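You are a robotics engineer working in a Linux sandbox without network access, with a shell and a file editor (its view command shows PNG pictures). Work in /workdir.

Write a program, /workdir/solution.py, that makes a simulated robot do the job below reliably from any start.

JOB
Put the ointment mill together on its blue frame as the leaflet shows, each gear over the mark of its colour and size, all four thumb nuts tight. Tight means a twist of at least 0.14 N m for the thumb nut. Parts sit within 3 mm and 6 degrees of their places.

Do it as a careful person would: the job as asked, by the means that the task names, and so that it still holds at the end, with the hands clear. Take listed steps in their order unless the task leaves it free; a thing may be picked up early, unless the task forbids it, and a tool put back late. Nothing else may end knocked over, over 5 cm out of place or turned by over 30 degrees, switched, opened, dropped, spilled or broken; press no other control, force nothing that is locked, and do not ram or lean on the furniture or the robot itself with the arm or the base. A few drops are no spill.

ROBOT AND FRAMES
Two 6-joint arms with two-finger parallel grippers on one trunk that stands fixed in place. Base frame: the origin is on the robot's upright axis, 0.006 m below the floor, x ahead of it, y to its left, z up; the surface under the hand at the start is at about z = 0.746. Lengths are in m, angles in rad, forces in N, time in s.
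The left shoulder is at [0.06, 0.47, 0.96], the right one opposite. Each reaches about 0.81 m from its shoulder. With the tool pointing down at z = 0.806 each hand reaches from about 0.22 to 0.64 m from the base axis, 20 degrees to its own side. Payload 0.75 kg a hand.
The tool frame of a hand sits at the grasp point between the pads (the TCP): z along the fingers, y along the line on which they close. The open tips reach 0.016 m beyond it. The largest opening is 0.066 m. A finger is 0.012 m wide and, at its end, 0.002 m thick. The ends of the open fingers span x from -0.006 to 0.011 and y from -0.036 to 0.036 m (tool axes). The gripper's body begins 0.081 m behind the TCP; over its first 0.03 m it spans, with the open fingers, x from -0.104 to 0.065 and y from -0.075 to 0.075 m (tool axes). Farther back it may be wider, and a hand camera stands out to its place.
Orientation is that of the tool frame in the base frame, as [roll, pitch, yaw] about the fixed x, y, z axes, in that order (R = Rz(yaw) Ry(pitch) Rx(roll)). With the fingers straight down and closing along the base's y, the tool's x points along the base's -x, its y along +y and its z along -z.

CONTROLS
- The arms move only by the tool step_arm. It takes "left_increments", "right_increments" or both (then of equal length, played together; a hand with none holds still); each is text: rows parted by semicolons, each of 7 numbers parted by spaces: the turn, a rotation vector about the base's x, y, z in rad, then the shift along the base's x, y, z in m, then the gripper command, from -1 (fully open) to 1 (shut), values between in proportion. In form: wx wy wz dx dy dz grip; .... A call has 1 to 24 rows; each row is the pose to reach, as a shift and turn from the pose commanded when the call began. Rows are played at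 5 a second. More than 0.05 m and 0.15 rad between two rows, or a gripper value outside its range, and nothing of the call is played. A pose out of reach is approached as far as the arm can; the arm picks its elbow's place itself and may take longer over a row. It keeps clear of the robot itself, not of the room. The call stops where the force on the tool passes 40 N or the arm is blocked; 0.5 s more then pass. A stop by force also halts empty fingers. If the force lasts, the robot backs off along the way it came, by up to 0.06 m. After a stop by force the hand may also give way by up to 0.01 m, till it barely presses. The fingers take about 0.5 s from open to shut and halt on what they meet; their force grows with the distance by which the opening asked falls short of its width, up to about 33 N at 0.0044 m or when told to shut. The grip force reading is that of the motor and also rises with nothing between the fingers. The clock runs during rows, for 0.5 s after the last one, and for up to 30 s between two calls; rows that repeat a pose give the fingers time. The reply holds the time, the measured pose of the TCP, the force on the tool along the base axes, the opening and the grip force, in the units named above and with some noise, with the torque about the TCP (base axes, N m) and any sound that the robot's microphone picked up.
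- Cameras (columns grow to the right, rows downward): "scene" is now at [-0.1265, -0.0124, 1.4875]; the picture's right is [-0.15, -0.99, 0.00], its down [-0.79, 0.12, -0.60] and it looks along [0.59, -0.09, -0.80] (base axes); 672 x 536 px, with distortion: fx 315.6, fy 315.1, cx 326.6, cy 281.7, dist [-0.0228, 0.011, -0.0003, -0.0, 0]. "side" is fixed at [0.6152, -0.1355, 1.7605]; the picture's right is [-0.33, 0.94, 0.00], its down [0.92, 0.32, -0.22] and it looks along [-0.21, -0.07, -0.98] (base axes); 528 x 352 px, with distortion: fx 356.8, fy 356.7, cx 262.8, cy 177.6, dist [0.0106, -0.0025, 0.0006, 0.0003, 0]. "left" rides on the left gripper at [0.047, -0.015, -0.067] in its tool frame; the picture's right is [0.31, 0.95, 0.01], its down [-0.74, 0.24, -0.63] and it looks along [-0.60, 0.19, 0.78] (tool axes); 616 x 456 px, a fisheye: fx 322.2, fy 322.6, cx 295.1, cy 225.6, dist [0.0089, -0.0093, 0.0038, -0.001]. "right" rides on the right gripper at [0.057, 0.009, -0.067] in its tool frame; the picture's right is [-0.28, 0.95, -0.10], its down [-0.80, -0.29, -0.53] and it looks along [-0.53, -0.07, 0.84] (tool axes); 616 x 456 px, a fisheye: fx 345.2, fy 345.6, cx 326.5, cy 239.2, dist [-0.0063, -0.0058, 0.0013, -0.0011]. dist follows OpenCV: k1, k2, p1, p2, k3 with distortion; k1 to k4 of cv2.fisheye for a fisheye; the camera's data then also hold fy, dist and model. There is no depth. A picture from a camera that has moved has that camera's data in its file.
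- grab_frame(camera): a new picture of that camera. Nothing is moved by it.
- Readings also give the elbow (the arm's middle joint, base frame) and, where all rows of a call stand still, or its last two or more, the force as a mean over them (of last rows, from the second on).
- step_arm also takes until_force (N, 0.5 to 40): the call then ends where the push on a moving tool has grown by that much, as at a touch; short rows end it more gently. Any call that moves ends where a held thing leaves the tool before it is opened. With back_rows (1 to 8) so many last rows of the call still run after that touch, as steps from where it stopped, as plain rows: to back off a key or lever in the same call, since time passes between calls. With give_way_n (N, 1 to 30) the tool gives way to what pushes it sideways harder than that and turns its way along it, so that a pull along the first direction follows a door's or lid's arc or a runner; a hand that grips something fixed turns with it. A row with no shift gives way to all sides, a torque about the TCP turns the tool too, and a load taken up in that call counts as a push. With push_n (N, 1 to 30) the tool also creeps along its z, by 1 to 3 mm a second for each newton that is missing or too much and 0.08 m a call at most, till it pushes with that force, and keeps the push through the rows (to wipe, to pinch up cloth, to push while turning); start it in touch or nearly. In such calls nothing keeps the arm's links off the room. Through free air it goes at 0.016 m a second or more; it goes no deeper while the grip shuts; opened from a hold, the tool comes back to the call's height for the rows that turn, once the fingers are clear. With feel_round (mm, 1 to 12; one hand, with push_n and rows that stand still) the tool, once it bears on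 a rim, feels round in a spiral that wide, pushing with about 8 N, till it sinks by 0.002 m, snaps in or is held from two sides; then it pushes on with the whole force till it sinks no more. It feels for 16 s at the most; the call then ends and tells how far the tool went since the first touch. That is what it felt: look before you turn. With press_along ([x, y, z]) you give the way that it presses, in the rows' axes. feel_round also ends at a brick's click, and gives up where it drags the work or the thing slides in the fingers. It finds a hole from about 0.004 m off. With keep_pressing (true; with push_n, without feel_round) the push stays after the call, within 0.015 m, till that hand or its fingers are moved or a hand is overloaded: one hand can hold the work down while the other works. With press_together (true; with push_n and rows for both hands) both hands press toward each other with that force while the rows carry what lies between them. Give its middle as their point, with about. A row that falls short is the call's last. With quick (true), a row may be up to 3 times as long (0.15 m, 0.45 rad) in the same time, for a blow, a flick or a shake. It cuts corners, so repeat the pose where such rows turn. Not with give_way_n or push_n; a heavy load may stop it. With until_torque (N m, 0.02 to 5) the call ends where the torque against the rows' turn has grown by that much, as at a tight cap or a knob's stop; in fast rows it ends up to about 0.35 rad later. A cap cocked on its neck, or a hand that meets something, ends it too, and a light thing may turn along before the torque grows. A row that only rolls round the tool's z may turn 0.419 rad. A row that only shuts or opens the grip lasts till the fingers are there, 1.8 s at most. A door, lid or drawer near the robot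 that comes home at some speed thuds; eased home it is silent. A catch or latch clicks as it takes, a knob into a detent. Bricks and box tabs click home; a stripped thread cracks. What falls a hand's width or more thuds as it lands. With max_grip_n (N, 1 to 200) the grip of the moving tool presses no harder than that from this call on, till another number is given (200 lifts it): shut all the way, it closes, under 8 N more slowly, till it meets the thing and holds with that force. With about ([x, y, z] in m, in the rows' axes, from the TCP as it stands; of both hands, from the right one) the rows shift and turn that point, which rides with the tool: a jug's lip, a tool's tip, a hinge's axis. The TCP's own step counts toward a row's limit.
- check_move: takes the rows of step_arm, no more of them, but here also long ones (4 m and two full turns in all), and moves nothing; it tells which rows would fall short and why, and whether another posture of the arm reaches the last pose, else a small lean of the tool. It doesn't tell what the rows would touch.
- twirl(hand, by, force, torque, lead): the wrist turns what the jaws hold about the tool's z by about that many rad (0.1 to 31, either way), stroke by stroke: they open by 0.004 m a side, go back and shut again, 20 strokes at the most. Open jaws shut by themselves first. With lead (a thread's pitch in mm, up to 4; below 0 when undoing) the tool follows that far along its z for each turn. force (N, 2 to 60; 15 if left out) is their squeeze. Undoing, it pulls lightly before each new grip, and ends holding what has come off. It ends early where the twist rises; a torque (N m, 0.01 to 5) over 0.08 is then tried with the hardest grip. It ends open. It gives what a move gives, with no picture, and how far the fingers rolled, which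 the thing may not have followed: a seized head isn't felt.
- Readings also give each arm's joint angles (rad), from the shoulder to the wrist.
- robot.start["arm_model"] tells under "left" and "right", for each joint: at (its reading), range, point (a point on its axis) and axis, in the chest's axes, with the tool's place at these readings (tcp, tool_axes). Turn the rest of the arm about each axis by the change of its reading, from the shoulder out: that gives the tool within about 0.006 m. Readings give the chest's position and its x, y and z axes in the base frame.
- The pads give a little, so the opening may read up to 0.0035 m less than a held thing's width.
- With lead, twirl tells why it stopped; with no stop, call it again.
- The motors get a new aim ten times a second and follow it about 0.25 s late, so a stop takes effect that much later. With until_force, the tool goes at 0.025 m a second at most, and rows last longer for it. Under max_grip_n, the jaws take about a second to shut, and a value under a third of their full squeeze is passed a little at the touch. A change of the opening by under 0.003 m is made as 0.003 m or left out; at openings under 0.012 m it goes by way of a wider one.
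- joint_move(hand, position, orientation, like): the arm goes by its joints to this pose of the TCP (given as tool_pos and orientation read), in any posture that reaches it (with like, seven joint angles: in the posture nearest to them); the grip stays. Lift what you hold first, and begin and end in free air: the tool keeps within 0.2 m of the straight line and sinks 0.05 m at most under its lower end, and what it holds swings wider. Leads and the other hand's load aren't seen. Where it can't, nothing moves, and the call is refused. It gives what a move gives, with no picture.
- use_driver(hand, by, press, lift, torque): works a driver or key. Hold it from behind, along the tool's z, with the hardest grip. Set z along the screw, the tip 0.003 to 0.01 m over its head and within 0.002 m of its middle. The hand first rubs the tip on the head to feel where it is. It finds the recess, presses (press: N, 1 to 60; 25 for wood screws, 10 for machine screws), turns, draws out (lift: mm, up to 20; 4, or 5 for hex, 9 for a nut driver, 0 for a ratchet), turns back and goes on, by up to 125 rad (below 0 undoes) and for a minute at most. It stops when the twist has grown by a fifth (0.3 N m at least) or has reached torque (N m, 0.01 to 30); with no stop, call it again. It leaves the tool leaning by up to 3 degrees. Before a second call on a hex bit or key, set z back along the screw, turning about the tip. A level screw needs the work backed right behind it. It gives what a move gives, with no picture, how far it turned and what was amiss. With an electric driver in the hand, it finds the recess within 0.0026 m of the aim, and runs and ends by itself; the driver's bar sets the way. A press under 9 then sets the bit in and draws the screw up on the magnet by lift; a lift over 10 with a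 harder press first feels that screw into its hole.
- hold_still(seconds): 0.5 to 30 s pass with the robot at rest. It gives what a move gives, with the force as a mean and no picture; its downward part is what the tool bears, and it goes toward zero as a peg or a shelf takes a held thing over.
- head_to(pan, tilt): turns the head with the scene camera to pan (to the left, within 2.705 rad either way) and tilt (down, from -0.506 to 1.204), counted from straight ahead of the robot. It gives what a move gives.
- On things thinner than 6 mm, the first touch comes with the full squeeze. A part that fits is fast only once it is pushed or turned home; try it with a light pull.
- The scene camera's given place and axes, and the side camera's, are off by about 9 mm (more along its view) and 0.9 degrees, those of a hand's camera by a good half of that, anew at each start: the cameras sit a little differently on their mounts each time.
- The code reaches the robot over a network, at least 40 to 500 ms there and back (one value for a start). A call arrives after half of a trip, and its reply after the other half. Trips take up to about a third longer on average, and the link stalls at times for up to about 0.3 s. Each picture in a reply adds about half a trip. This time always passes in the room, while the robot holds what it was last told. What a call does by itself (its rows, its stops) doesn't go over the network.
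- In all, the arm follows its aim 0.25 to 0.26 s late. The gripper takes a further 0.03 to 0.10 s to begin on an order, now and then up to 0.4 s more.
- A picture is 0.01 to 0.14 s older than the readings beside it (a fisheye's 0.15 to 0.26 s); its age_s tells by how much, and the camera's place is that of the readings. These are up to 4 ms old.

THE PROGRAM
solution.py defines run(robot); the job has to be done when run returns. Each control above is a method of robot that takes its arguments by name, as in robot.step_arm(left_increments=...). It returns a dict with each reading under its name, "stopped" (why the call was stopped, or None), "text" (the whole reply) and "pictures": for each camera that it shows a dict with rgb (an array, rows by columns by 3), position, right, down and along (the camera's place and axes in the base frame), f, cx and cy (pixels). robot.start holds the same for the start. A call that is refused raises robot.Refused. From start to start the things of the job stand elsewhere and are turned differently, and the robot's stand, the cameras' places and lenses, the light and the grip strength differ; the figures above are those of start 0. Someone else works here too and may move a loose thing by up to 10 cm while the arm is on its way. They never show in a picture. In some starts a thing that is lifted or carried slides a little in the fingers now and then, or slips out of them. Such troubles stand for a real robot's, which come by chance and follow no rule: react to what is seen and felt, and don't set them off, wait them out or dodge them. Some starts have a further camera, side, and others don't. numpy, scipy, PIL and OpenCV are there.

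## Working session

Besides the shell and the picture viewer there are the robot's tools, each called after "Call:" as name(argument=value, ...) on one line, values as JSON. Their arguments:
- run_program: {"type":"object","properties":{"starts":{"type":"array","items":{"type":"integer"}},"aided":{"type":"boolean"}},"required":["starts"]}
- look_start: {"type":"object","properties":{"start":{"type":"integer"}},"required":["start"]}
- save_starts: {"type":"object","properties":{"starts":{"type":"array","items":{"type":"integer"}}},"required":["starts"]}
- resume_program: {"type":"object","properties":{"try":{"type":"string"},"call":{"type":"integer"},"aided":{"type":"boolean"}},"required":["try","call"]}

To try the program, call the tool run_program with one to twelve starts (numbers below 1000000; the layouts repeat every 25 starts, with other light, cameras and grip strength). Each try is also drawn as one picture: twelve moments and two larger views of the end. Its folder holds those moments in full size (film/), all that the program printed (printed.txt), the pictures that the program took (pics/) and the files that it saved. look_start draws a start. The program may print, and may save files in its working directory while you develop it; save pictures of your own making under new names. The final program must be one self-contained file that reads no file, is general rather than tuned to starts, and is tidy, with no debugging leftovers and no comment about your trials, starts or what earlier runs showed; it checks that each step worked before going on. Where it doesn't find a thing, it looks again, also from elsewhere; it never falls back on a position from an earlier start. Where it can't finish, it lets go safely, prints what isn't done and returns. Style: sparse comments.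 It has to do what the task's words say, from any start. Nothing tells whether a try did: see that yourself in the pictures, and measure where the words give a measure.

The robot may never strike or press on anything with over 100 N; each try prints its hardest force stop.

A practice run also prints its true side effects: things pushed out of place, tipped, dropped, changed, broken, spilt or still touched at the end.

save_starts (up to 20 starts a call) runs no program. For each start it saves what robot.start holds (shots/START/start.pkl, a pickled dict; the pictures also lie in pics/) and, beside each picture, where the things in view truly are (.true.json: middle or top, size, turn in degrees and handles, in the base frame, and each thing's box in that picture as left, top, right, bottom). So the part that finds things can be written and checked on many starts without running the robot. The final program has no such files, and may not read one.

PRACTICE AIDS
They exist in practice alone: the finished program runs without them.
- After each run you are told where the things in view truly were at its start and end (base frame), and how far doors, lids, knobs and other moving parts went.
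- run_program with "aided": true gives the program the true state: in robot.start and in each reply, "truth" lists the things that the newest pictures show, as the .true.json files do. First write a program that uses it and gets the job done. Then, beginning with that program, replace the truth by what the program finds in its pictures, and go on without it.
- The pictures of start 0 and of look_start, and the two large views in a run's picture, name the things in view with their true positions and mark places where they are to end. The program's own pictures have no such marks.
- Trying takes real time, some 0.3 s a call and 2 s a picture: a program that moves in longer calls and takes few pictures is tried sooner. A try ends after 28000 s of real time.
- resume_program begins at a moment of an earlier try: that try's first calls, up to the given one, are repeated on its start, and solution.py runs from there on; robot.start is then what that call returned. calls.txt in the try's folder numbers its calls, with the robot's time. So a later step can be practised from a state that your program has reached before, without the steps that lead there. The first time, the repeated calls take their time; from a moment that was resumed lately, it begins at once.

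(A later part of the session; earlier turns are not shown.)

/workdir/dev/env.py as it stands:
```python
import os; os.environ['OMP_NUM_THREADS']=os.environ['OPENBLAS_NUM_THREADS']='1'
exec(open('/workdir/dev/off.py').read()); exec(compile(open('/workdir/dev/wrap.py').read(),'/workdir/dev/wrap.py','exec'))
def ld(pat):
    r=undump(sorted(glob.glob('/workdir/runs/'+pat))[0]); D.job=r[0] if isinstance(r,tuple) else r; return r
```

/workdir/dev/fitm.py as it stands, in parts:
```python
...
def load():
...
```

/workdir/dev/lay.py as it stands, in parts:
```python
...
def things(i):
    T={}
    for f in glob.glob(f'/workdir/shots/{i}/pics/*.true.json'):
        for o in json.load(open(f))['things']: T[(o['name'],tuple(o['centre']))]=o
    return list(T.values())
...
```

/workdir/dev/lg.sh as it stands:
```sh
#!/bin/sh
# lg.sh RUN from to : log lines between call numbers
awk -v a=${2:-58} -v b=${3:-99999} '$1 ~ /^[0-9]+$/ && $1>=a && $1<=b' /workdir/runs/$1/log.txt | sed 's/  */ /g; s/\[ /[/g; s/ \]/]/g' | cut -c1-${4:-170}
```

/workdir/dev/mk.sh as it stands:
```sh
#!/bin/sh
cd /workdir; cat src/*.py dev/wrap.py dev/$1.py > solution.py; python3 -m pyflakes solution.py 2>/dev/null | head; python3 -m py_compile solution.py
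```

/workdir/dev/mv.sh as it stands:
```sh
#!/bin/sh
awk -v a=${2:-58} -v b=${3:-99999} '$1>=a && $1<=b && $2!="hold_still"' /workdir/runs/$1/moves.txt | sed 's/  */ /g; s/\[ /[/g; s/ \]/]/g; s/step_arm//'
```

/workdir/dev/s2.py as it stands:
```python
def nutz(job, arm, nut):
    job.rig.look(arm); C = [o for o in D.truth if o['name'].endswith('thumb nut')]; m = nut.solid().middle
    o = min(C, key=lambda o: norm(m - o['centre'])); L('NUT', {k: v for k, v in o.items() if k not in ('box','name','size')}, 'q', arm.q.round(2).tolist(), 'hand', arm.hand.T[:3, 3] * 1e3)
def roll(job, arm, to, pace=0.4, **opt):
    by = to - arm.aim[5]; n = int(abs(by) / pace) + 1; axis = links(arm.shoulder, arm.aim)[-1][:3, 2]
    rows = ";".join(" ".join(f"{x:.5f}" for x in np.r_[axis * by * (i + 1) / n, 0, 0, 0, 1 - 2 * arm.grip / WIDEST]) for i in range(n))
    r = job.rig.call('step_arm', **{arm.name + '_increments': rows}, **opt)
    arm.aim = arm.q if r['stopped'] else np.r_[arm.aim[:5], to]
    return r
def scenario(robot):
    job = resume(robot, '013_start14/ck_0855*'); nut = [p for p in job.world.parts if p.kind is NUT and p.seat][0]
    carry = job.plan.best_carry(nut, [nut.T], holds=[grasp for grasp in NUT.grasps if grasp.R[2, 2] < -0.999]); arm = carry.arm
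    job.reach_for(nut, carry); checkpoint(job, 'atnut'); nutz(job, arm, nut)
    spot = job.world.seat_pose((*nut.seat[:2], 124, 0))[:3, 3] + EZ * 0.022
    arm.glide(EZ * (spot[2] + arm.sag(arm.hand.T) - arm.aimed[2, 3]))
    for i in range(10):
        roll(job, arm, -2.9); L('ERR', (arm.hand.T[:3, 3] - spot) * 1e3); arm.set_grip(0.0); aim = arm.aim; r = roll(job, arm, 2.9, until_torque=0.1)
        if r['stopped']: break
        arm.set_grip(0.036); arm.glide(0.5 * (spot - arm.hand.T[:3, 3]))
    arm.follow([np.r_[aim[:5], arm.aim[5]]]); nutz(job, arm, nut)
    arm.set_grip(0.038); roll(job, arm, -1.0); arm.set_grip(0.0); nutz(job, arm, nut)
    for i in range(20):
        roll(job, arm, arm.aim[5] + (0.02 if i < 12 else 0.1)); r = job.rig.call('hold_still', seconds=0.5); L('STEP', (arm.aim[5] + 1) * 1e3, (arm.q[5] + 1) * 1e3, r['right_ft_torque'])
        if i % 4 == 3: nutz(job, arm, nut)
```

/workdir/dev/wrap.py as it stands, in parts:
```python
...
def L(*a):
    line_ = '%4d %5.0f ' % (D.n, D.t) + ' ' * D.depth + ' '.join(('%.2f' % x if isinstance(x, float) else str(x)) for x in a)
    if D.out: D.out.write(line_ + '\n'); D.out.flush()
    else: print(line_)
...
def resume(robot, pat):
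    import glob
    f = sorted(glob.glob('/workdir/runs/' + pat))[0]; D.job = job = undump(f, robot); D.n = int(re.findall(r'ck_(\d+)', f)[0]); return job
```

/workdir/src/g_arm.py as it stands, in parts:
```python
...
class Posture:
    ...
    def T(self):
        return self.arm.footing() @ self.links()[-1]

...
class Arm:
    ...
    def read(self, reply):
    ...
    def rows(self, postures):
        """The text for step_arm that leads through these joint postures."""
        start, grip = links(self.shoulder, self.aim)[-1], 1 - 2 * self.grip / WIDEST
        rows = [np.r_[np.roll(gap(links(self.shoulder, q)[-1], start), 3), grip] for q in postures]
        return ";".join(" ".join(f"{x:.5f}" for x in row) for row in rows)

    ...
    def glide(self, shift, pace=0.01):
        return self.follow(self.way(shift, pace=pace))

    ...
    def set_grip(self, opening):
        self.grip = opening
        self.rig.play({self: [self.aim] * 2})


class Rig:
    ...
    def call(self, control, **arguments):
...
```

Call:
resume_program(try="013_start14", call=855, aided=true)

```text
start 14: the program ran to its end; ended at 1246 s after 102 calls; force stops 0; side effects: om nut01 is still touched; picture: runs/017_start14/film.png
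truly, at the start (base frame, m): mill frame middle [0.516, -0.033, 0.809], turned -108.0 degrees; drive roller middle [0.621, 0.218, 0.782], turned -86.0 degrees; feed roller middle [0.497, 0.217, 0.782], turned -86.0 degrees; outlet roller middle [0.56, 0.207, 0.784], turned -86.0 degrees; clamp bar middle [0.519, -0.182, 0.753], turned -96.0 degrees; gear guard middle [0.53, -0.301, 0.803], turned -93.0 degrees; clamp bar middle [0.548, -0.24, 0.753], turned -96.0 degrees; gear guard middle [0.501, -0.369, 0.803], turned 79.0 degrees; hopper middle [0.309, -0.268, 0.764], turned -69.0 degrees; outlet chute middle [0.358, -0.158, 0.779], turned -8.0 degrees; catch pot middle [0.326, 0.034, 0.759], turned -137.0 degrees; thumb nut middle [0.327, 0.244, 0.751], turned -134.0 degrees; thumb nut middle [0.428, 0.306, 0.751], turned 150.0 degrees; thumb nut middle [0.305, 0.176, 0.751], turned -156.0 degrees; thumb nut middle [0.362, 0.173, 0.751], turned 146.0 degrees; epidermis block middle [0.361, -0.383, 0.752], turned -150.0 degrees
truly, at the end (base frame, m): mill frame middle [0.309, -0.011, 0.809], turned -92.0 degrees; drive roller middle [0.339, -0.013, 0.828], turned -92.0 degrees; feed roller middle [0.376, -0.005, 0.828], turned -92.0 degrees; outlet roller middle [0.302, -0.019, 0.83], turned -92.0 degrees; clamp bar middle [0.338, -0.073, 0.864], turned -92.0 degrees; gear guard middle [0.337, -0.099, 0.815], turned -92.0 degrees; clamp bar middle [0.342, 0.049, 0.864], turned -92.0 degrees; gear guard middle [0.342, 0.074, 0.815], turned 88.0 degrees; hopper middle [0.309, -0.268, 0.764], turned -69.0 degrees; outlet chute middle [0.26, -0.009, 0.791], turned -92.0 degrees; catch pot middle [0.222, -0.008, 0.771], turned -29.0 degrees; thumb nut middle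 [0.327, 0.244, 0.751], turned -134.0 degrees; thumb nut middle [0.406, -0.075, 0.874], turned -70.0 degrees; thumb nut middle [0.305, 0.176, 0.751], turned -156.0 degrees; thumb nut middle [0.362, 0.173, 0.751], turned 146.0 degrees; epidermis block middle [0.361, -0.383, 0.752], turned -150.0 degrees
calls 957 wall 191 cpu 3
```

```bash
cd /workdir && dev/lg.sh 017_start14 868 9999 200 | grep -v set_grip; dev/mv.sh 017_start14 868 912| cut -c1-70 | grep -v "o3"
```

```text
 868 1118 =settle True 3 [-0.2 0.7 -1.1 0.1 0.1 -0.1] lead [-1.9 -1. 1.4]
 869 1119 CHECKPOINT atnut
 870 1119 NUT {'centre': [0.407, -0.075, 0.88], 'yaw': -82.0, 'tilt': 0, 'foot_top_z': [0.872, 0.888]} q [0.85, 0.85, 0.96, 0.04, 1.31, 0.17] hand [404.7 -73.4 891.1]
 872 1123 ERR [-1.3 0.6 -1.]
 877 1134 ERR [-1.4 -0.2 -2.2]
 882 1145 ERR [-1.6 -0.4 -0.9]
 887 1157 ERR [-0.6 -0.1 -0.7]
 892 1168 ERR [-0.6 -0.2 -0.2]
 897 1179 ERR [-1.5 0. -0.7]
 902 1190 ERR [-1.4 -1.3 -0.7]
 904 1195 !! step_arm stopped in row 12 (right hand): the torque grew by the amount asked; the commanded pose is now the measured one
 907 1197 NUT {'centre': [0.406, -0.076, 0.874], 'yaw': -69.0, 'tilt': 0, 'foot_top_z': [0.866, 0.882]} q [0.85, 0.84, 0.98, 0.04, 1.3, 0.79] hand [401.9 -74.8 887.9]
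 912 1203 NUT {'centre': [0.406, -0.075, 0.874], 'yaw': -70.0, 'tilt': 0, 'foot_top_z': [0.866, 0.882]} q [0.83, 0.84, 0.92, 0.08, 1.36, -1.06] hand [405.9 -74.6 904.9]
 914 1205 STEP 20.00 -51.17 [0.13, -0.28, 0.05]
 916 1207 STEP 40.00 -30.60 [-0.1, -0.08, 0.04]
 918 1209 STEP 60.00 -9.87 [0.02, -0.17, 0.05]
 920 1211 STEP 80.00 16.01 [-0.03, -0.14, -0.02]
 921 1211 NUT {'centre': [0.406, -0.075, 0.874], 'yaw': -70.0, 'tilt': 0, 'foot_top_z': [0.866, 0.882]} q [0.83, 0.84, 0.92, 0.08, 1.36, -0.98] hand [407.1 -73.8 905.6]
 923 1214 STEP 100.00 27.65 [-0.25, 0.11, 0.06]
 925 1216 STEP 120.00 48.34 [-0.29, 0.11, 0.03]
 927 1218 STEP 140.00 69.85 [-0.29, 0.13, 0.06]
 929 1220 STEP 160.00 92.60 [-0.16, 0.26, 0.02]
 930 1220 NUT {'centre': [0.406, -0.075, 0.874], 'yaw': -70.0, 'tilt': 0, 'foot_top_z': [0.866, 0.882]} q [0.83, 0.84, 0.92, 0.07, 1.35, -0.91] hand [408. -73.5 904.1]
 932 1222 STEP 180.00 114.19 [-0.01, -0.09, 0.04]
 934 1224 STEP 200.00 129.30 [-0.22, 0.03, 0.08]
 936 1226 STEP 220.00 152.83 [-0.11, -0.03, 0.08]
 938 1228 STEP 240.00 166.58 [-0.01, -0.09, 0.07]
 939 1228 NUT {'centre': [0.406, -0.075, 0.874], 'yaw': -70.0, 'tilt': 0, 'foot_top_z': [0.866, 0.882]} q [0.83, 0.84, 0.92, 0.08, 1.35, -0.83] hand [407.7 -74. 903.6]
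 941 1231 STEP 340.00 274.19 [-0.22, 0.22, 0.06]
 943 1233 STEP 440.00 372.32 [0.09, -0.09, 0.01]
 945 1235 STEP 540.00 470.04 [-0.03, 0.01, 0.03]
 947 1237 STEP 640.00 568.88 [-0.15, 0.12, 0.03]
 948 1237 NUT {'centre': [0.406, -0.075, 0.874], 'yaw': -70.0, 'tilt': 0, 'foot_top_z': [0.866, 0.882]} q [0.83, 0.84, 0.94, 0.07, 1.32, -0.43] hand [408.1 -74.7 898.1]
 950 1240 STEP 740.00 676.55 [-0.21, 0.28, 0.02]
 952 1242 STEP 840.00 772.05 [-0.02, -0.21, 0.0]
 954 1244 STEP 940.00 881.37 [0.02, -0.02, 0.03]
 956 1246 STEP 1040.00 974.54 [-0.15, -0.03, 0.05]
 957 1246 NUT {'centre': [0.406, -0.075, 0.874], 'yaw': -70.0, 'tilt': 0, 'foot_top_z': [0.866, 0.882]} q [0.83, 0.84, 0.96, 0.06, 1.31, -0.03] hand [409.8 -75.5 897.9]
868  r [404. -71.1 892.7] F[-1.1 -2. 2.2] tz-0.02 q6 0.17 o40.0/0 d[-2
871  r [402.8 -72.7 894.8] F[-9.7 -10.7 -2.8] tz-0.02 q6 0.17 o40.0/0 
872  r [403.7 -72.1 888.9] F[11.7 13.1 -0.4] tz0.05 q6 -2.88 o40.0/0 d
873  r [403.9 -72.3 888.7] F[11.6 13.4 0.2] tz-0.03 q6 -2.89 o23.9/33 
874  r [404.8 -72. 888.2] F[12.7 14.3 -0.4] tz0.00 q6 2.89 o23.6/33 d[
878  r [403.3 -72.6 887.8] F[10.7 11.7 0.] tz-0.01 q6 -2.89 o24.2/33 d
879  r [404.5 -72.3 887.8] F[12.1 14.3 0.9] tz0.05 q6 2.89 o23.6/33 d[
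883  r [403.3 -73.1 889.] F[11.4 14.3 -0.4] tz0.03 q6 -2.89 o24.2/33 d
884  r [404.6 -72.6 888.8] F[11.5 13.4 0.1] tz0.03 q6 2.89 o23.6/32 d[
888  r [403.9 -72.2 889.2] F[11.3 13.5 -0.7] tz0.00 q6 -2.89 o24.2/33 
889  r [404.9 -71.8 889.] F[12.5 13.8 0.1] tz0.08 q6 2.89 o23.6/33 d[2
893  r [403.8 -72.6 889.8] F[10.5 14.1 0.3] tz0.03 q6 -2.89 o24.2/33 d
894  r [404.8 -71.8 889.7] F[14.9 16.1 0.7] tz0.03 q6 2.89 o23.6/33 d[
898  r [403.4 -72.8 889.2] F[12.2 14.2 0.7] tz0.00 q6 -2.89 o24.2/33 d
899  r [404.6 -72.1 888.6] F[13.3 15. 0.1] tz0.00 q6 2.90 o23.6/33 d[2
903  r [402.8 -73.3 889.1] F[4.7 5.9 0.6] tz-0.02 q6 -2.89 o24.2/33 d[
904  r [401.4 -72.1 889.3] F[-6.5 -6.6 0.8] tz-0.31 q6 0.81 o23.6/33 d
905  r [401.3 -72.4 889.5] F[11.8 13.8 -2.4] tz-0.12 q6 0.79 o23.6/33 
910  r [405.4 -72.3 906.7] F[-11.4 -12.5 -2.8] tz-0.02 q6 -1.06 o0.0/2
```

```bash
cd /workdir && awk '$1>=902 && $1<=915' runs/017_start14/moves.txt | sed 's/  */ /g; s/\[ /[/g; s/ \]/]/g' | cut -c1-150; awk '$1>=873 && $1<=881' runs/016_start14/moves.txt | sed 's/  */ /g; s/\[ /[/g; s/ \]/]/g' | cut -c1-150
```

```text
902 step_arm r [403.6 -74. 889.2] F[4.4 6. -4.] tz0.01 q6 -2.89 o35.7/0 d[-22.2 -358.5 5789. 0. 0. 0. -90.9]
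903 step_arm r [402.8 -73.3 889.1] F[4.7 5.9 0.6] tz-0.02 q6 -2.89 o24.2/33 d[0. 0. 0. 0. 0. 0. 1000.]
904 step_arm r [401.4 -72.1 889.3] F[-6.5 -6.6 0.8] tz-0.31 q6 0.81 o23.6/33 d[22.2 358.5 -5788.9 0. 0. 0. 1000.]
905 step_arm r [401.3 -72.4 889.5] F[11.8 13.8 -2.4] tz-0.12 q6 0.79 o23.6/33 d[38. -32.4 -3.3 1. 0.1 14.8 1000.]
906 hold_still 
908 step_arm r [402.9 -72.5 892.7] F[6.1 6.5 -3.] tz-0.04 q6 0.78 o37.5/0 d[0. 0. 0. 0. 0. 0. -151.5]
909 step_arm r [405.7 -72.4 906.3] F[-12. -11. -1.6] tz0.00 q6 -1.06 o37.5/0 d[-6.9 -111.9 1807.9 0. 0. 0. -151.5]
910 step_arm r [405.4 -72.3 906.7] F[-11.4 -12.5 -2.8] tz-0.02 q6 -1.06 o0.0/26 d[0. 0. 0. 0. 0. 0. 1000.]
911 hold_still 
913 step_arm r [406. -72.2 907.3] F[-11.3 -12. -1.9] tz0.00 q6 -1.05 o0.0/26 d[0.1 1.2 -20. 0. 0. 0. 1000.]
914 hold_still 
915 step_arm r [406.1 -72.2 907.3] F[-8.4 -8.6 -0.7] tz0.02 q6 -1.03 o0.0/26 d[0.1 1.2 -20. 0. 0. 0. 1000.]
873 step_arm r [403.6 -72.5 881.4] F[2.9 3.4 -0.3] tz-0.36 q6 -2.86 o24.8/32 d[0. 0. 0. 0. 0. 0. 1000.]
874 step_arm r [410.6 -74.2 881.6] F[1.3 0.4 -0.4] tz-0.06 q6 -1.90 o22.0/33 d[-18.1 368.4 -5788.3 0. 0. 0. 1000.]
875 step_arm r [410.5 -74.2 881.9] F[24.4 22.6 -3.9] tz0.00 q6 -1.91 o22.0/33 d[15.3 8.8 5.1 -8.4 2.8 11.3 1000.]
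876 hold_still 
878 step_arm r [397. -67.4 884.8] F[10.9 14. -2.] tz-0.02 q6 -1.91 o37.8/0 d[0. 0. 0. 0. 0. 0. -151.5]
879 step_arm r [398.1 -70.2 884.7] F[4.4 5.8 -3.4] tz-0.03 q6 -1.01 o37.8/0 d[-2.8 57.1 -897.4 0. 0. 0. -151.5]
880 step_arm r [403.4 -72.4 884.4] F[7.2 5.6 -4.] tz-0.04 q6 -1.00 o22.3/33 d[0. 0. 0. 0. 0. 0. 1000.]
881 hold_still 
```

```bash
cd /workdir && python3 - <<'E'
s=open('dev/s2.py').read()
s=s[:s.index("    for i in range(10):")]+'''    def shut(f):
        arm.grip = 0.0; job.rig.call('step_arm', **{arm.name + '_increments': arm.rows([arm.aim])}, max_grip_n=f)
    for i in range(9):
        roll(job, arm, -2.9); shut(6); r = roll(job, arm, 2.9, until_torque=0.6); L('LAG', (arm.aim[5] - arm.q[5]) * 1e3, r['right_ft_torque'][2], r['right_finger_force'])
        if r['stopped'] or r['right_ft_torque'][2] > 0.1: break
        arm.set_grip(0.036); arm.glide(0.5 * (spot - arm.hand.T[:3, 3]))
    nutz(job, arm, nut)
    arm.set_grip(0.038); roll(job, arm, -1.0); shut(200); nutz(job, arm, nut)
    for i in range(20):
        roll(job, arm, arm.aim[5] + (0.02 if i < 12 else 0.1)); r = job.rig.call('hold_still', seconds=0.5); L('STEP', (arm.aim[5] + 1) * 1e3, (arm.aim[5] - arm.q[5]) * 1e3, r['right_ft_torque'][2])
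        if i % 4 == 3: nutz(job, arm, nut)
'''
open('dev/s2.py','w').write(s)
E
dev/mk.sh s2
```

```text
(no output)
```

Call:
resume_program(try="013_start14", call=855, aided=true)

```text
start 14: the program ran to its end; ended at 1190 s after 75 calls; force stops 0; side effects: om nut01 is still touched; om nut01 was turned back after it was tightened; picture: runs/018_start14/film.png
truly, at the start (base frame, m): mill frame middle [0.516, -0.033, 0.809], turned -108.0 degrees; drive roller middle [0.621, 0.218, 0.782], turned -86.0 degrees; feed roller middle [0.497, 0.217, 0.782], turned -86.0 degrees; outlet roller middle [0.56, 0.207, 0.784], turned -86.0 degrees; clamp bar middle [0.519, -0.182, 0.753], turned -96.0 degrees; gear guard middle [0.53, -0.301, 0.803], turned -93.0 degrees; clamp bar middle [0.548, -0.24, 0.753], turned -96.0 degrees; gear guard middle [0.501, -0.369, 0.803], turned 79.0 degrees; hopper middle [0.309, -0.268, 0.764], turned -69.0 degrees; outlet chute middle [0.358, -0.158, 0.779], turned -8.0 degrees; catch pot middle [0.326, 0.034, 0.759], turned -137.0 degrees; thumb nut middle [0.327, 0.244, 0.751], turned -134.0 degrees; thumb nut middle [0.428, 0.306, 0.751], turned 150.0 degrees; thumb nut middle [0.305, 0.176, 0.751], turned -156.0 degrees; thumb nut middle [0.362, 0.173, 0.751], turned 146.0 degrees; epidermis block middle [0.361, -0.383, 0.752], turned -150.0 degrees
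truly, at the end (base frame, m): mill frame middle [0.309, -0.011, 0.809], turned -91.0 degrees; drive roller middle [0.339, -0.013, 0.828], turned -91.0 degrees; feed roller middle [0.376, -0.005, 0.828], turned -91.0 degrees; outlet roller middle [0.302, -0.019, 0.83], turned -91.0 degrees; clamp bar middle [0.339, -0.073, 0.864], turned -91.0 degrees; gear guard middle [0.337, -0.098, 0.815], turned -91.0 degrees; clamp bar middle [0.342, 0.05, 0.864], turned -91.0 degrees; gear guard middle [0.342, 0.075, 0.815], turned 89.0 degrees; hopper middle [0.309, -0.268, 0.764], turned -69.0 degrees; outlet chute middle [0.26, -0.009, 0.791], turned -92.0 degrees; catch pot middle [0.222, -0.008, 0.771], turned -29.0 degrees; thumb nut middle [0.327, 0.244, 0.751], turned -134.0 degrees; thumb nut middle [0.406, -0.075, 0.879], turned -169.0 degrees; thumb nut middle [0.305, 0.176, 0.751], turned -156.0 degrees; thumb nut middle [0.362, 0.173, 0.751], turned 146.0 degrees; epidermis block middle [0.361, -0.383, 0.752], turned -150.0 degrees
calls 930 wall 176 cpu 3
```

```bash
cd /workdir && dev/lg.sh 018_start14 868 9999 120 | grep -v set_grip
```

```text
 868 1118 CHECKPOINT atnut
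 869 1118 NUT {'centre': [0.407, -0.075, 0.88], 'yaw': -82.0, 'tilt': 0, 'foot_top_z': [0.872, 0.888]} q [0.84, 0.85, 0.
 873 1128 LAG 6.44 0.03 7.60
 878 1139 !! step_arm stopped in row 13 (right hand): the held thing left the tool; the commanded pose is now the measur
 878 1139 LAG 0.00 -0.01 1.40
 880 1140 NUT {'centre': [0.407, -0.075, 0.879], 'yaw': 140.0, 'tilt': 0, 'foot_top_z': [0.871, 0.887]} q [0.86, 0.85, 0
 885 1146 NUT {'centre': [0.407, -0.075, 0.879], 'yaw': -103.0, 'tilt': 0, 'foot_top_z': [0.871, 0.887]} q [0.84, 0.88, 
 887 1148 STEP 20.00 16.72 0.05
 889 1150 STEP 40.00 22.94 0.12
 891 1152 STEP 60.00 18.37 0.15
 893 1154 STEP 80.00 18.21 0.12
 894 1154 NUT {'centre': [0.407, -0.075, 0.879], 'yaw': -107.0, 'tilt': 0, 'foot_top_z': [0.871, 0.887]} q [0.84, 0.87, 
 896 1157 STEP 100.00 24.91 0.09
 898 1159 STEP 120.00 21.95 0.09
 900 1161 STEP 140.00 17.35 0.08
 902 1163 STEP 160.00 19.98 0.03
 903 1163 NUT {'centre': [0.406, -0.075, 0.879], 'yaw': -113.0, 'tilt': 0, 'foot_top_z': [0.871, 0.887]} q [0.83, 0.88, 
 905 1166 STEP 180.00 21.57 0.08
 907 1168 STEP 200.00 13.19 0.07
 909 1170 STEP 220.00 18.16 0.07
 911 1172 STEP 240.00 14.22 0.02
 912 1172 NUT {'centre': [0.407, -0.075, 0.879], 'yaw': -119.0, 'tilt': 0, 'foot_top_z': [0.871, 0.887]} q [0.83, 0.88, 
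 914 1174 STEP 340.00 20.65 0.09
 916 1176 STEP 440.00 16.45 0.08
 918 1178 STEP 540.00 23.40 0.10
 920 1180 STEP 640.00 18.91 0.07
 921 1180 NUT {'centre': [0.406, -0.075, 0.879], 'yaw': -144.0, 'tilt': 0, 'foot_top_z': [0.871, 0.887]} q [0.83, 0.87, 
 923 1183 STEP 740.00 19.44 0.03
 925 1185 STEP 840.00 25.57 0.10
 927 1187 STEP 940.00 20.61 0.05
 929 1189 STEP 1040.00 19.19 0.11
 930 1189 NUT {'centre': [0.406, -0.075, 0.879], 'yaw': -169.0, 'tilt': 0, 'foot_top_z': [0.871, 0.887]} q [0.83, 0.87, 
```

```bash
cd /workdir && python3 - <<'E'
s=open('dev/s2.py').read()
s=s[:s.index("    def shut(f):")]+'''    for i in range(9):
        roll(job, arm, -2.9); arm.set_grip(0.0)
        if i == 6: break
        roll(job, arm, 2.9); arm.set_grip(0.04); arm.glide(0.5 * (spot - arm.hand.T[:3, 3]))
    roll(job, arm, 0.0); n = 0
    for i in range(60):
        r = roll(job, arm, arm.aim[5] + (0.04 if n < 10 else 0.2)); tz = r['right_ft_torque'][2]; n += tz > 0.1 or n > 2
        L('STEP', arm.q[5] * 1e3, (arm.aim[5] - arm.q[5]) * 1e3, tz, r['right_finger_force'])
        if n and n % 4 == 0: nutz(job, arm, nut)
        if n > 16: break
'''
open('dev/s2.py','w').write(s)
E
dev/mk.sh s2
```

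```text
(no output)
```

Call:
resume_program(try="013_start14", call=855, aided=true)

```text
start 14: the program ran to its end; ended at 1223 s after 85 calls; force stops 0; side effects: om nut01 is still touched; picture: runs/019_start14/film.png
truly, at the start (base frame, m): mill frame middle [0.516, -0.033, 0.809], turned -108.0 degrees; drive roller middle [0.621, 0.218, 0.782], turned -86.0 degrees; feed roller middle [0.497, 0.217, 0.782], turned -86.0 degrees; outlet roller middle [0.56, 0.207, 0.784], turned -86.0 degrees; clamp bar middle [0.519, -0.182, 0.753], turned -96.0 degrees; gear guard middle [0.53, -0.301, 0.803], turned -93.0 degrees; clamp bar middle [0.548, -0.24, 0.753], turned -96.0 degrees; gear guard middle [0.501, -0.369, 0.803], turned 79.0 degrees; hopper middle [0.309, -0.268, 0.764], turned -69.0 degrees; outlet chute middle [0.358, -0.158, 0.779], turned -8.0 degrees; catch pot middle [0.326, 0.034, 0.759], turned -137.0 degrees; thumb nut middle [0.327, 0.244, 0.751], turned -134.0 degrees; thumb nut middle [0.428, 0.306, 0.751], turned 150.0 degrees; thumb nut middle [0.305, 0.176, 0.751], turned -156.0 degrees; thumb nut middle [0.362, 0.173, 0.751], turned 146.0 degrees; epidermis block middle [0.361, -0.383, 0.752], turned -150.0 degrees
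truly, at the end (base frame, m): mill frame middle [0.309, -0.012, 0.809], turned -92.0 degrees; drive roller middle [0.339, -0.013, 0.828], turned -92.0 degrees; feed roller middle [0.376, -0.006, 0.828], turned -92.0 degrees; outlet roller middle [0.302, -0.02, 0.83], turned -92.0 degrees; clamp bar middle [0.338, -0.073, 0.864], turned -92.0 degrees; gear guard middle [0.336, -0.099, 0.815], turned -92.0 degrees; clamp bar middle [0.342, 0.049, 0.864], turned -92.0 degrees; gear guard middle [0.342, 0.074, 0.815], turned 88.0 degrees; hopper middle [0.309, -0.268, 0.764], turned -69.0 degrees; outlet chute middle [0.26, -0.01, 0.791], turned -92.0 degrees; catch pot middle [0.222, -0.008, 0.771], turned -29.0 degrees; thumb nut middle [0.327, 0.244, 0.751], turned -134.0 degrees; thumb nut middle [0.406, -0.076, 0.874], turned -74.0 degrees; thumb nut middle [0.305, 0.176, 0.751], turned -156.0 degrees; thumb nut middle [0.362, 0.173, 0.751], turned 146.0 degrees; roller cradle middle [0.547, 0.22, 0.757], turned -86.0 degrees
calls 940 wall 218 cpu 3
```

```bash
cd /workdir && dev/lg.sh 019_start14 868 9999 90 | grep -v set_grip | tail -32
```

```text
 905 1192 STEP 46.91 -6.91 0.04 32.60
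 906 1193 STEP 93.99 -13.99 0.06 33.00
 907 1194 STEP 129.78 -9.78 0.02 32.80
 908 1195 STEP 173.48 -13.48 0.02 32.70
 909 1196 STEP 203.88 -3.88 0.03 33.40
 910 1197 STEP 255.91 -15.91 -0.03 33.50
 911 1198 STEP 289.89 -9.89 0.07 33.10
 912 1199 STEP 325.00 -5.00 0.07 33.20
 913 1200 STEP 365.80 -5.80 0.08 33.10
 914 1201 STEP 400.11 -0.11 0.07 32.90
 915 1202 STEP 445.09 -5.09 0.05 32.90
 916 1202 STEP 479.69 0.31 0.14 33.50
 917 1203 STEP 516.31 3.69 0.15 33.10
 918 1204 STEP 555.41 4.59 0.15 33.10
 919 1205 STEP 592.37 7.63 0.13 33.10
 921 1206 NUT {'centre': [0.406, -0.075, 0.874], 'yaw': -59.0, 'tilt': 0, 'foot_top_z': [0
 922 1208 STEP 627.82 12.18 0.21 32.60
 923 1208 STEP 666.10 13.90 0.20 32.80
 924 1209 STEP 698.50 21.50 0.22 32.90
 925 1210 STEP 743.82 16.18 0.28 33.10
 927 1212 NUT {'centre': [0.406, -0.075, 0.874], 'yaw': -67.0, 'tilt': 0, 'foot_top_z': [0
 928 1213 STEP 776.80 23.20 0.30 33.00
 929 1214 STEP 820.04 19.96 0.27 32.60
 930 1215 STEP 990.79 49.21 0.51 32.70
 931 1216 STEP 1223.62 16.38 0.19 33.00
 933 1217 NUT {'centre': [0.406, -0.075, 0.874], 'yaw': -75.0, 'tilt': 0, 'foot_top_z': [0
 934 1218 STEP 1409.77 30.23 0.29 32.90
 935 1219 STEP 1568.36 71.64 0.70 33.10
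 936 1220 STEP 1823.14 16.86 0.15 32.80
 937 1221 STEP 2022.76 17.24 0.23 33.50
 939 1222 NUT {'centre': [0.406, -0.076, 0.874], 'yaw': -75.0, 'tilt': 0, 'foot_top_z': [0
 940 1223 STEP 2239.85 0.15 0.04 32.30
```

```bash
cd /workdir
rm -rf runs/014* runs/015* runs/016* runs/018* runs/010* runs/011* runs/012*; cat dev/plot.py; cat dev/e5.py | tail -22; python3 - <<'E'
import pickle,numpy as np
np.set_printoptions(precision=1,suppress=True,linewidth=200)
L=pickle.load(open('/workdir/runs/008_start0/log.pkl','rb'))
print(type(L),len(L)); name,q0,R=L if isinstance(L[0],str) else L[0]
print(name,q0,len(R))
for r in R[:40]: print(r[0],r[1]*1e3,r[2]*1e3,np.array(r[4]))
E
```

```text
import numpy as np,cv2
COL=[(200,80,0),(0,0,220),(0,150,0),(150,0,150),(0,140,200),(80,80,80)]
def panel(series,title='',w=600,h=170,marks=()):
    im=np.full((h,w,3),255,np.uint8); lo=min(np.min(s) for s in series); hi=max(np.max(s) for s in series)+1e-9
    Y=lambda v:(h-8-(np.asarray(v)-lo)/(hi-lo)*(h-24))
    if lo<0<hi: cv2.line(im,(0,int(Y(0))),(w,int(Y(0))),(200,200,200))
    n=max(len(s) for s in series)
    for m in marks: cv2.line(im,(int(m*w/n),0),(int(m*w/n),h),(200,200,200))
    for s,c in zip(series,COL): cv2.polylines(im,[np.c_[np.arange(len(s))*w/n,Y(s)].astype(np.int32)],False,c,1,cv2.LINE_AA)
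    cv2.putText(im,'%s [%.1f..%.1f]'%(title,lo,hi),(3,12),0,.42,(0,0,0)); cv2.rectangle(im,(0,0),(w-1,h-1),(0,0,0)); return im
def run(robot):
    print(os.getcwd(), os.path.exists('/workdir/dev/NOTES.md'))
    rig=Rig(robot); log=[]
    l,r=rig.arms['left'],rig.arms['right']
    for a in (l,r): a.follow([a.solve(pose((0.33,0.45*a.side,1.06),DOWN))],rest=2)
    a=l if robot.start['left_tool_pos'][0]*1e4%2<1 else r
    q0=a.solve(pose((0.33,-0.03,0.95),rot(-EZ*a.side*0.6)@DOWN))
    a.follow([q0],rest=2)
    def play(tag,Q):
        rep=a.play(Q); log.append((tag,a.aim-q0,a.q-q0,np.array(rep[a.name+'_joint angles']),a.force,rep['time_s']))
    for i in range(8): play('hold',[q0])
    st=np.array([1,3,1.5,1.5,1.5,1.5])*1e-3
    for k in list(range(1,11))+list(range(9,-17,-1))+list(range(-15,8)): play('tri',[q0+st*k])
    rng=np.random.default_rng(0)
    A=np.array([4,20,8,7,7,7])*1e-3
    for i in range(14):
        q=q0+rng.uniform(-1,1,6)*0.005
        play('dither',[q+A*s for s in (1,1,-0.9,-0.9,.8,.8,-.7,-.7,.6,.6,-.5,-.5,.4,.4,0)])
    for i in range(14):
        q=q0+rng.uniform(-1,1,6)*0.005
        play('fast',[q+A*1.3*(-1)**k*(1-k/14) for k in range(11)]+[q])
    pickle.dump((a.name,q0,log),open('log.pkl','wb'))
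<class 'tuple'> 3
right [1.  0.8 0.9 0.  1.5 0.4] 95
hold [0. 0. 0. 0. 0. 0.] [ -6.7 -22.5  45.8  13.4 -19.3  -6.6] [ -8.4 -11.9  -2.4]
hold [0. 0. 0. 0. 0. 0.] [ -6.7 -22.5  45.8  13.4 -19.3  -6.6] [ -8.4 -12.6  -2.4]
hold [0. 0. 0. 0. 0. 0.] [ -6.7 -22.5  45.8  13.4 -19.3  -6.6] [ -8.1 -12.7  -2.4]
hold [0. 0. 0. 0. 0. 0.] [ -6.7 -22.5  45.8  13.4 -19.3  -6.6] [ -8.7 -12.1  -2.6]
hold [0. 0. 0. 0. 0. 0.] [ -6.7 -22.5  45.8  13.4 -19.3  -6.6] [ -8.1 -12.7  -2.8]
hold [0. 0. 0. 0. 0. 0.] [ -6.7 -22.5  45.8  13.4 -19.3  -6.6] [ -8.4 -13.1  -3. ]
hold [0. 0. 0. 0. 0. 0.] [ -6.7 -22.5  45.8  13.4 -19.3  -6.6] [ -7.6 -12.5  -2.9]
hold [0. 0. 0. 0. 0. 0.] [ -6.7 -22.5  45.8  13.4 -19.3  -6.6] [ -8.2 -11.9  -3.2]
tri [1.  3.  1.5 1.5 1.5 1.5] [ -6.7 -21.8  45.6  13.4 -19.8  -6.7] [-3.5 -6.   0.8]
tri [2. 6. 3. 3. 3. 3.] [ -5.4 -15.4  43.   12.7 -17.9  -5.3] [ -7.5 -12.9  -2.3]
tri [3.  9.  4.5 4.5 4.5 4.5] [-4.4 -4.9 31.1 14.  -6.1 -4.4] [ -7.6 -13.6  -2.4]
tri [ 4. 12.  6.  6.  6.  6.] [-2.5 -3.2 28.8 15.3 -5.  -4.6] [-1.9 -4.3  1.9]
tri [ 5.  15.   7.5  7.5  7.5  7.5] [-2.2  0.3 27.3 17.3 -2.4 -4.4] [-3.9 -6.4 -0.4]
tri [ 6. 18.  9.  9.  9.  9.] [-1.9  2.  27.8 19.7 -2.4  4.6] [-3.3 -5.2  0.2]
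tri [ 7.  21.  10.5 10.5 10.5 10.5] [ 1.   7.9 28.9 20.3  3.5  7.4] [ -5.5 -10.3  -1.9]
tri [ 8. 24. 12. 12. 12. 12.] [ 1.3  9.3 27.8 21.1  4.9  7.6] [-3.2 -6.8 -0.7]
tri [ 9.  27.  13.5 13.5 13.5 13.5] [ 1.4 15.4 26.6 22.9  9.1  7.4] [ -6.8 -10.4  -1.8]
tri [10. 30. 15. 15. 15. 15.] [ 2.1 17.7 29.7 27.2 10.6  7.7] [-5.6 -7.4  0.1]
tri [ 9.  27.  13.5 13.5 13.5 13.5] [ 2.7 18.4 28.4 25.  11.1  8.5] [0.6 0.3 1.2]
tri [ 8. 24. 12. 12. 12. 12.] [ 2.7 18.4 28.4 25.  11.1  8.5] [-5.1 -9.1 -2.4]
tri [ 7.  21.  10.5 10.5 10.5 10.5] [ 2.5 18.4 27.6 25.2  9.6  8.3] [0.8 1.1 0.1]
tri [ 6. 18.  9.  9.  9.  9.] [ 2.6 18.1 27.  21.   9.1  8.7] [-3.6 -5.  -3.4]
tri [ 5.  15.   7.5  7.5  7.5  7.5] [ 3.1 18.1 22.3 20.2 12.   9.4] [-4.1 -5.8 -4.2]
tri [ 4. 12.  6.  6.  6.  6.] [ 1.9 18.1 22.7 21.7  5.3  8.1] [ 2.8  5.4 -0.8]
tri [3.  9.  4.5 4.5 4.5 4.5] [-0.9 18.4 21.5 21.4  6.4 -1.6] [-1.1 -1.8 -4.1]
tri [2. 6. 3. 3. 3. 3.] [-0.1 17.6 18.3 13.9  3.9 -2.1] [ 0.  -0.6 -4.4]
tri [1.  3.  1.5 1.5 1.5 1.5] [-2.3 17.7 16.4 15.5 -0.4 -2.5] [ 5.2  9.  -1.4]
tri [0. 0. 0. 0. 0. 0.] [-2.5 18.5 10.5  8.3  3.4 -4. ] [ 6.   9.2 -1.3]
tri [-1.  -3.  -1.5 -1.5 -1.5 -1.5] [-2.4 17.9 10.8 11.1  0.3 -4.2] [ 2.7  2.8 -5.9]
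tri [-2. -6. -3. -3. -3. -3.] [-2.5 12.4 11.1 10.  -5.  -4.1] [ 6.9 10.9 -2.5]
tri [-3.  -9.  -4.5 -4.5 -4.5 -4.5] [-1.7  6.5  9.8  7.4 -8.7 -3. ] [ 6.9 11.8 -0.3]
tri [ -4. -12.  -6.  -6.  -6.  -6.] [-4.5  6.5 10.5  8.2 -7.5 -3.9] [ 1.4  2.4 -5.1]
tri [ -5.  -15.   -7.5  -7.5  -7.5  -7.5] [-6.5  3.2  8.6  7.2 -9.4 -5.8] [ 6.  10.4 -2.2]
tri [ -6. -18.  -9.  -9.  -9.  -9.] [ -6.4  -1.1   8.3   5.8 -13.   -5.5] [ 6.7 10.  -1.1]
tri [ -7.  -21.  -10.5 -10.5 -10.5 -10.5] [ -6.1  -5.2   7.1   3.6 -15.4 -14.1] [ 6.4 11.5 -0.2]
tri [ -8. -24. -12. -12. -12. -12.] [ -9.2  -6.3   7.3   3.2 -15.4 -17.2] [ 3.4  4.6 -4.6]
tri [ -9.  -27.  -13.5 -13.5 -13.5 -13.5] [ -9.1  -9.5   4.1   2.3 -16.3 -18. ] [ 1.1  2.9 -4.4]
tri [-10. -30. -15. -15. -15. -15.] [-10.3  -7.4 -13.   -2.2  -6.8 -19.9] [ 3.3  4.6 -3.1]
tri [-11.  -33.  -16.5 -16.5 -16.5 -16.5] [-11.9 -14.7 -10.9  -2.1 -16.9 -20.6] [ 8.9 16.5  1.8]
tri [-12. -36. -18. -18. -18. -18.] [-14.  -15.6 -10.1  -3.1 -14.3 -22.6] [ 0.5 -0.2 -5.3]
```

```bash
cd /workdir && dev/lg.sh 013_start22 58 9999 150 | tail -12; dev/mv.sh 013_start22 58 | tail -5; dev/lg.sh 013_start8 58 9999 150 | tail -7; dev/mv.sh 013_start8 58 | tail -4; dev/lg.sh 013_start8 0 90 150 | grep -v travel | grep -v "=track" | head -20; dev/lg.sh 013_start13 425 440 170;  dev/lg.sh 013_start13 480 520 200
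```

```text
 192 311 =settle True 2 [0.4 -0.3 -0.8 0.7 0.1 -0.] lead [-1.3 4.2 -3.]
 194 312 =track drive roller 0.68 ['0.70/194', 'p0.90'] moved [0.3 -0.4 -0.4 -0.1 0.2 -0.] vs truth [-0. 2.6 0.6] yaw -104/-104 tilt 0/0
 196 314 =settle True 2 [-0.5 0.7 -1.2 0. 0.2 0.2] lead [0.6 2.7 -1.1]
 198 316 =settle False 2 [1.8 -0.9 -0.8 -0.3 -0.4 0.1] lead [0.1 3.3 1.1]
 201 319 =settle True 3 [-0.2 0.3 -0.3 0.2 0.1 -0.1] lead [1.6 2.4 0.3]
 202 320 =set_grip left 0.00 32.40
 205 323 =track drive roller 0.67 ['0.69/164', 'p0.82'] moved [-0.1 0. -0.4 -0.1 -0.3 0.2] vs truth [0.3 2.4 0.3] yaw -104/-104 tilt 3/3
 205 323 fit_in drive roller <left c0.6 lean17 drop0> (0,31,82,0)
 206 325 !! step_arm stopped in row 5 (left hand): the force on the tool passed its limit at 40 N (the readings are from after the stop); the commande
 206 325 TROUBLE travel the left arm was stopped on its way
 206 325 recover the left arm was stopped on its way
 206 325 Traceback (most recent call last):
200  l [614. 169. 788.5] F[-18.5 8.5 1.6] o42.1 d[3. 2.7 -0.6 0.6 0.2 -3.4 -286.7]
201  l [614.6 168.3 789.4] F[-18.8 9.5 2.3] o42.1 d[-1.9 -0.6 0.8 0.6 -0.8 1.2 -286.7]
202  l [615.1 168.1 789.6] F[-3.7 2.4 0.3] o32.4 d[0. 0. 0. 0. 0. 0. 1000.]
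203  l [609.8 172.5 811.6] F[1.9 -0.7 -9.9] o32.4 d[0.8 -0.5 4.6 0.4 0.1 51.3 1000.]
206  l [592.2 180.5 836.5] F[-15.9 9.1 -3.2] o32.4 d[11.2 1.5 189.1 -286.7 -189. 51.1 1000.]
 195 374 =track drive roller 0.70 ['0.72/189', 'p0.91'] moved [0.2 -0.2 -0.3 0. -0.6 0.2] vs truth [-3.7 -1.8 -0.4] yaw -92/-91 tilt 2/2
 195 374 fit_in drive roller <left c0.5 lean24 drop0> (0,31,82,0)
 196 379 =travel right [330. -450. 1060.]@0 [-0.6 0.7 3.8 0.9 1. -0.1]
 197 380 !! step_arm stopped in row 4 (left hand): the force on the tool passed its limit at 40 N (the readings are from after the stop); the commande
 197 380 TROUBLE travel the left arm was stopped on its way
 197 380 recover the left arm was stopped on its way
 197 380 Traceback (most recent call last):
192  l [648.6 217.9 794.5] F[10.8 -2.3 5.5] o35.2 d[0. 0. 0. 0. 0. 0. 1000.]
193  l [643.6 221.1 810.5] F[5.1 -1.1 -11.8] o35.2 d[-1.7 0.4 -3.1 -0.4 -0.5 48.6 1000.]
196  r [332.4 -446. 1064.3] F[2.4 0.7 -4.6] o31.7 d[-446.7 -487.1 1566.7 55.2 -359.5 161.2 37.8]
197  l [625. 225.5 808.2] F[-7.8 3.3 -1.5] o35.2 d[1. 78.8 -12.8 -313.8 -243.2 127.5 1000.]
 0 0 survey
 57 100 calibrate . .
 57 100 =find guard vs truth [-3.9 -0.4 0.1] yaw -76/-76 tilt 0/0 vs truth [-1.5 -8.7 -0.] yaw 81/82 tilt 0/0
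 57 100 slow find 7.87
 57 100 =find drive roller vs truth [-4.6 -2.6 -0.5] yaw -91/-92 tilt 0/0
 57 100 =find feed roller vs truth [-3.7 -1.2 0.2] yaw -91/-92 tilt 0/0
 57 100 slow find 10.00
 57 100 =find outlet roller vs truth [-3.7 -1.6 -0.] yaw -91/-92 tilt 1/0
 57 100 =find chute vs truth [-4.1 -0.8 0.3] yaw 4/4 tilt 0/0
 57 100 slow find 7.67
 57 100 =find thumb nut vs truth [-3.3 -0.1 0.1] yaw -0/-151 tilt 0/0 vs truth [-2.7 -0.4 0.] yaw -0/169 tilt 0/0 vs truth [-2.3 -0.5 0.1] yaw -0/175 
 57 100 =find hopper vs truth [1.8 7.1 -0.2] yaw 57/-123 tilt 0/0
 57 100 slow find 7.65
 57 100 =find pot vs truth [-2.7 -0.5 -0.] yaw 0/-55 tilt 0/0
 57 100 =find clamp bar vs truth [-11.4 -2. 0.4] yaw -86/-85 tilt 0/0
 57 100 slow find 8.04
 57 100 search_table
 67 146 =find clamp bar
 77 169 =find clamp bar
 87 191 =find clamp bar
 425 657 =follow_mill True ['0.70/1135'] [0.2 0. -0.2 0. -0. 0.1] [0. -0.1 0.1 0. -0. 0.] vs truth [2.1 -3. 0.3] yaw -91/-91 tilt 0/0
 425 657 =track pot 0.78 ['0.80/195', 'p1.00'] moved [-0. 0. 0. 0.1 0.1 -0.] vs truth [1.9 -2.3 1.1] yaw 109/-13 tilt 0/0
 425 657 misfit pot 0.53 [0.4 0.4 1.3 0.1 -0.1 -0.1]
 425 657 release pot <left c0.1 lean0 drop0> frame [230.4 -32.5 754.8]@109
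 427 661 =set_grip left 61.75 62.00
 431 664 =follow_mill True ['0.73/1474'] [-0.3 -0.1 0. 0. -0. -0.1] [-0.2 -0.1 0.1 0. -0. -0.1] vs truth [1.8 -3. 0.3] yaw -91/-91 tilt 0/0
 431 664 =track pot 0.83 ['0.85/227', 'p1.00'] moved [-0.2 0.5 0.9 0. -0.4 -0.] vs truth [1.8 -3. 1.7] yaw 109/-13 tilt 0/0
 431 664 misfit pot 0.37 [0.5 0. 0.9 -0.4 0.1 0.]
 432 666 CHECKPOINT step3
 432 666 install chute (0,-43,12,0)
 432 666 =best_carry chute <right c0.3 lean20 drop0>
 432 666 pick chute <right c0.3 lean20 drop0>
 432 666 reach_for chute <right c0.3 lean20 drop0>
 433 669 =travel right [472.2 -249.9 865.4]@34 [5.5 -3.2 9.9 0.1 2.1 0.6]
 435 670 =track chute 0.00 ['0.06/69', 'p1.00'] moved [-0. -0. 0. 0. 0. -0.] vs truth [97.7 -18.9 -0.] yaw -21/-23 tilt 0/0
 435 670 TROUBLE sight the chute is not where it was
 435 670 recover the chute is not where it was
 435 670 search_table .
 436 673 =travel right [356. -301.9 980.8]@30 [6.6 1.9 5.5 0.3 2.2 0.4]
 439 678 =travel right [271.6 -220.7 940.2]@82 [7.9 1. 7.2 -0.3 -0.1 0.5]
 485 741 =sink 7 [0. 5.4 9.2 0.5 -0.3 -0.1] lead [-8.6 1.1 -8.9] F [-5.3 -14. 11.7]
 485 741 jiggle right 0.0025
 486 745 jiggle right 0.0040
 490 750 =follow_mill True ['0.72/1265'] [0.2 0. -0.1 -0. -0. -0.1] [0.1 0.1 0.1 -0. 0. -0.1] vs truth [1.9 -1.9 0.2] yaw -91/-91 tilt 0/0
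 490 750 =track chute 0.66 ['0.80/251', 'p0.55'] moved [-1.3 -3.5 2.7 -3.3 0.4 -0.7] vs truth [1.9 -1.7 0.1] yaw -92/-92 tilt 3/3
 490 750 misfit chute 4.21 [-1.5 1.9 11.1 0.1 -2.9 -1.1]
 497 758 =settle False 6 [-0.5 0.1 -0.9 -0.3 0.2 0.1] lead [-6.9 3.6 1.4]
 500 760 =follow_mill True ['0.72/1300'] [-0.2 0.2 0. -0.1 -0. 0.1] [-0.1 0. 0.1 -0. -0. 0.] vs truth [1.7 -1.8 0.3] yaw -91/-91 tilt 0/0
 500 760 =track chute 0.00 ['0.79/238', 'p0.38'] moved [0. -0. 0. 0. -0. 0.] vs truth [0.2 -3.5 3.6] yaw -91/-90 tilt 0/5
 500 760 =track chute 0.45 ['0.79/236', 'p0.38'] moved [3.6 4.7 -2.8 4.3 -2.9 0.6] vs truth [2.2 -1.4 0.4] yaw -90/-90 tilt 5/5
 503 763 =settle True 3 [0.4 0.2 0.3 -0. 0. -0.1] lead [-5.6 3.7 0.8]
 512 771 =sink 9 [0.9 1.2 -0. 0.2 -0.2 0.] lead [-7.5 0.9 -6.1] F [0.3 1. 5.8]
 515 772 =follow_mill True ['0.72/1252'] [0.3 0. 0.1 -0. -0. 0.] [-0. 0.1 0. -0. 0. 0.] vs truth [1.8 -1.7 0.3] yaw -91/-91 tilt 0/0
 515 772 =track chute 0.00 ['0.75/224', 'p0.18'] moved [-0. -0. -0. -0. 0. -0.] vs truth [2.5 -0.8 -0.] yaw -91/-91 tilt 0/1
 515 772 =track chute 0.00 ['0.75/224', 'p0.18'] moved [-0. -0. -0. -0. 0. -0.] vs truth [2.5 -0.8 -0.] yaw -91/-91 tilt 0/1
 515 772 TROUBLE insert the chute is not where it was
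 515 772 recover the chute is not where it was
 515 772 Traceback (most recent call last):
```

```bash
cd /workdir && cat dev/off.py | head -24; python3 - <<'E'
exec(open('/workdir/dev/env.py').read())
KN={'mill frame','drive roller','feed roller','outlet roller','clamp bar','gear guard','hopper','outlet chute','catch pot','thumb nut','roller cradle'}
for n in list(range(30))+[50,52,75,77,100,102,127]:
    T=things(n); print(n,'; '.join('%s %.2f %.2f h%.0f'%(o['name'][:12],*o['centre'][:2],o['size'][2]*1e3) for o in T if o['name'] not in KN and 'leaflet' not in o['name']), [o['name'] for o in T if o['name'] in KN and o['tilt']>3])
E
```

```text
import sys,pickle,glob,time,os
for f in sorted(glob.glob('/workdir/src/*.py')): exec(compile(open(f).read(),f,'exec'))
sys.path.insert(0,'/workdir/dev'); from mont import mont; from lay import things
np.set_printoptions(precision=2,suppress=True,linewidth=200)
def overlay(v,bodies,sc=1,focus=None,pad=15,size=None,others=(),flip=True):
    v.refresh(); al=list(dict.fromkeys(list(bodies)+list(others)+v.blockers))
    P=[v.project(v.edges(b.solid(),[o.solid() for o in al if o is not b])[0]) for b in bodies]+[np.zeros((0,2))]
    x0,y0,x1,y1=0,0,*v.size
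    if focus is not None:
        q=v.project(focus.solid().world(focus.shape.corners)); x0,y0=np.clip(q.min(0)-pad,0,v.size-20).astype(int); x1,y1=np.clip(q.max(0)+pad,20,v.size).astype(int)
    if size: sc=min(size[0]/(x1-x0),size[1]/(y1-y0))
    im=cv2.resize(v.rgb[y0:y1,x0:x1,::-1],None,fx=sc,fy=sc,interpolation=cv2.INTER_CUBIC)
    im=(255*(im/255.)**0.8).astype(np.uint8)
    for p in np.vstack(P): cv2.circle(im,tuple(np.rint(((p-[x0,y0]+.5)*sc-.5)*8).astype(int).tolist()),9 if sc>1.3 else 4,(255,0,255),-1,cv2.LINE_AA,3)
    return im[::-1,::-1].copy() if flip and v.fisheye else im
def unpack(p):
    p=dict(p); p['rgb']=cv2.imdecode(p['rgb'],1); return p
SH={'mill frame':frame_shape(),'drive roller':roller_shape(12.9,22.7),'feed roller':roller_shape(24.2,0),'outlet roller':roller_shape(0,14.2),'clamp bar':bar_shape(),'gear guard':guard_shape(),'hopper':hopper_shape(),'outlet chute':chute_shape(),'catch pot':pot_shape(),'thumb nut':nut_shape()}
def truthT(o,S):
    sh=SH[o['name']]; m=sh.middle.copy()
    if 'roller' in o['name']: m=np.array({'d':(0,0,4),'f':(-7.5,0,3.5),'o':(7.5,0,6)}[o['name'][0]])*MM
    return flat_pose(*o['centre'],o['yaw']*DEG)@pose(-m*S)
0  []
1 epidermis bl 0.37 -0.53 h18 []
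2 epidermis bl 0.44 -0.45 h17 []
3  []
4  []
5 epidermis bl 0.43 -0.43 h19 []
6  []
7  []
8 epidermis bl 0.40 -0.43 h17 []
9  []
10  []
11 epidermis bl 0.42 -0.49 h19 []
12  []
13 epidermis bl 0.46 -0.46 h18 []
14 epidermis bl 0.36 -0.38 h18 []
15  []
16  []
17 epidermis bl 0.41 -0.49 h17 []
18  []
19  []
20 epidermis bl 0.42 -0.44 h18 []
21  []
22  []
23 epidermis bl 0.42 -0.37 h18 []
24  []
25 epidermis bl 0.42 -0.55 h18 []
26  []
27  []
28 epidermis bl 0.38 -0.49 h17 []
29 dermis block 0.45 -0.62 h41 []
50  []
52 epidermis bl 0.44 -0.45 h17 []
75 epidermis bl 0.42 -0.55 h18 []
77 epidermis bl 0.44 -0.45 h17 []
100  []
102  []
127  []
```

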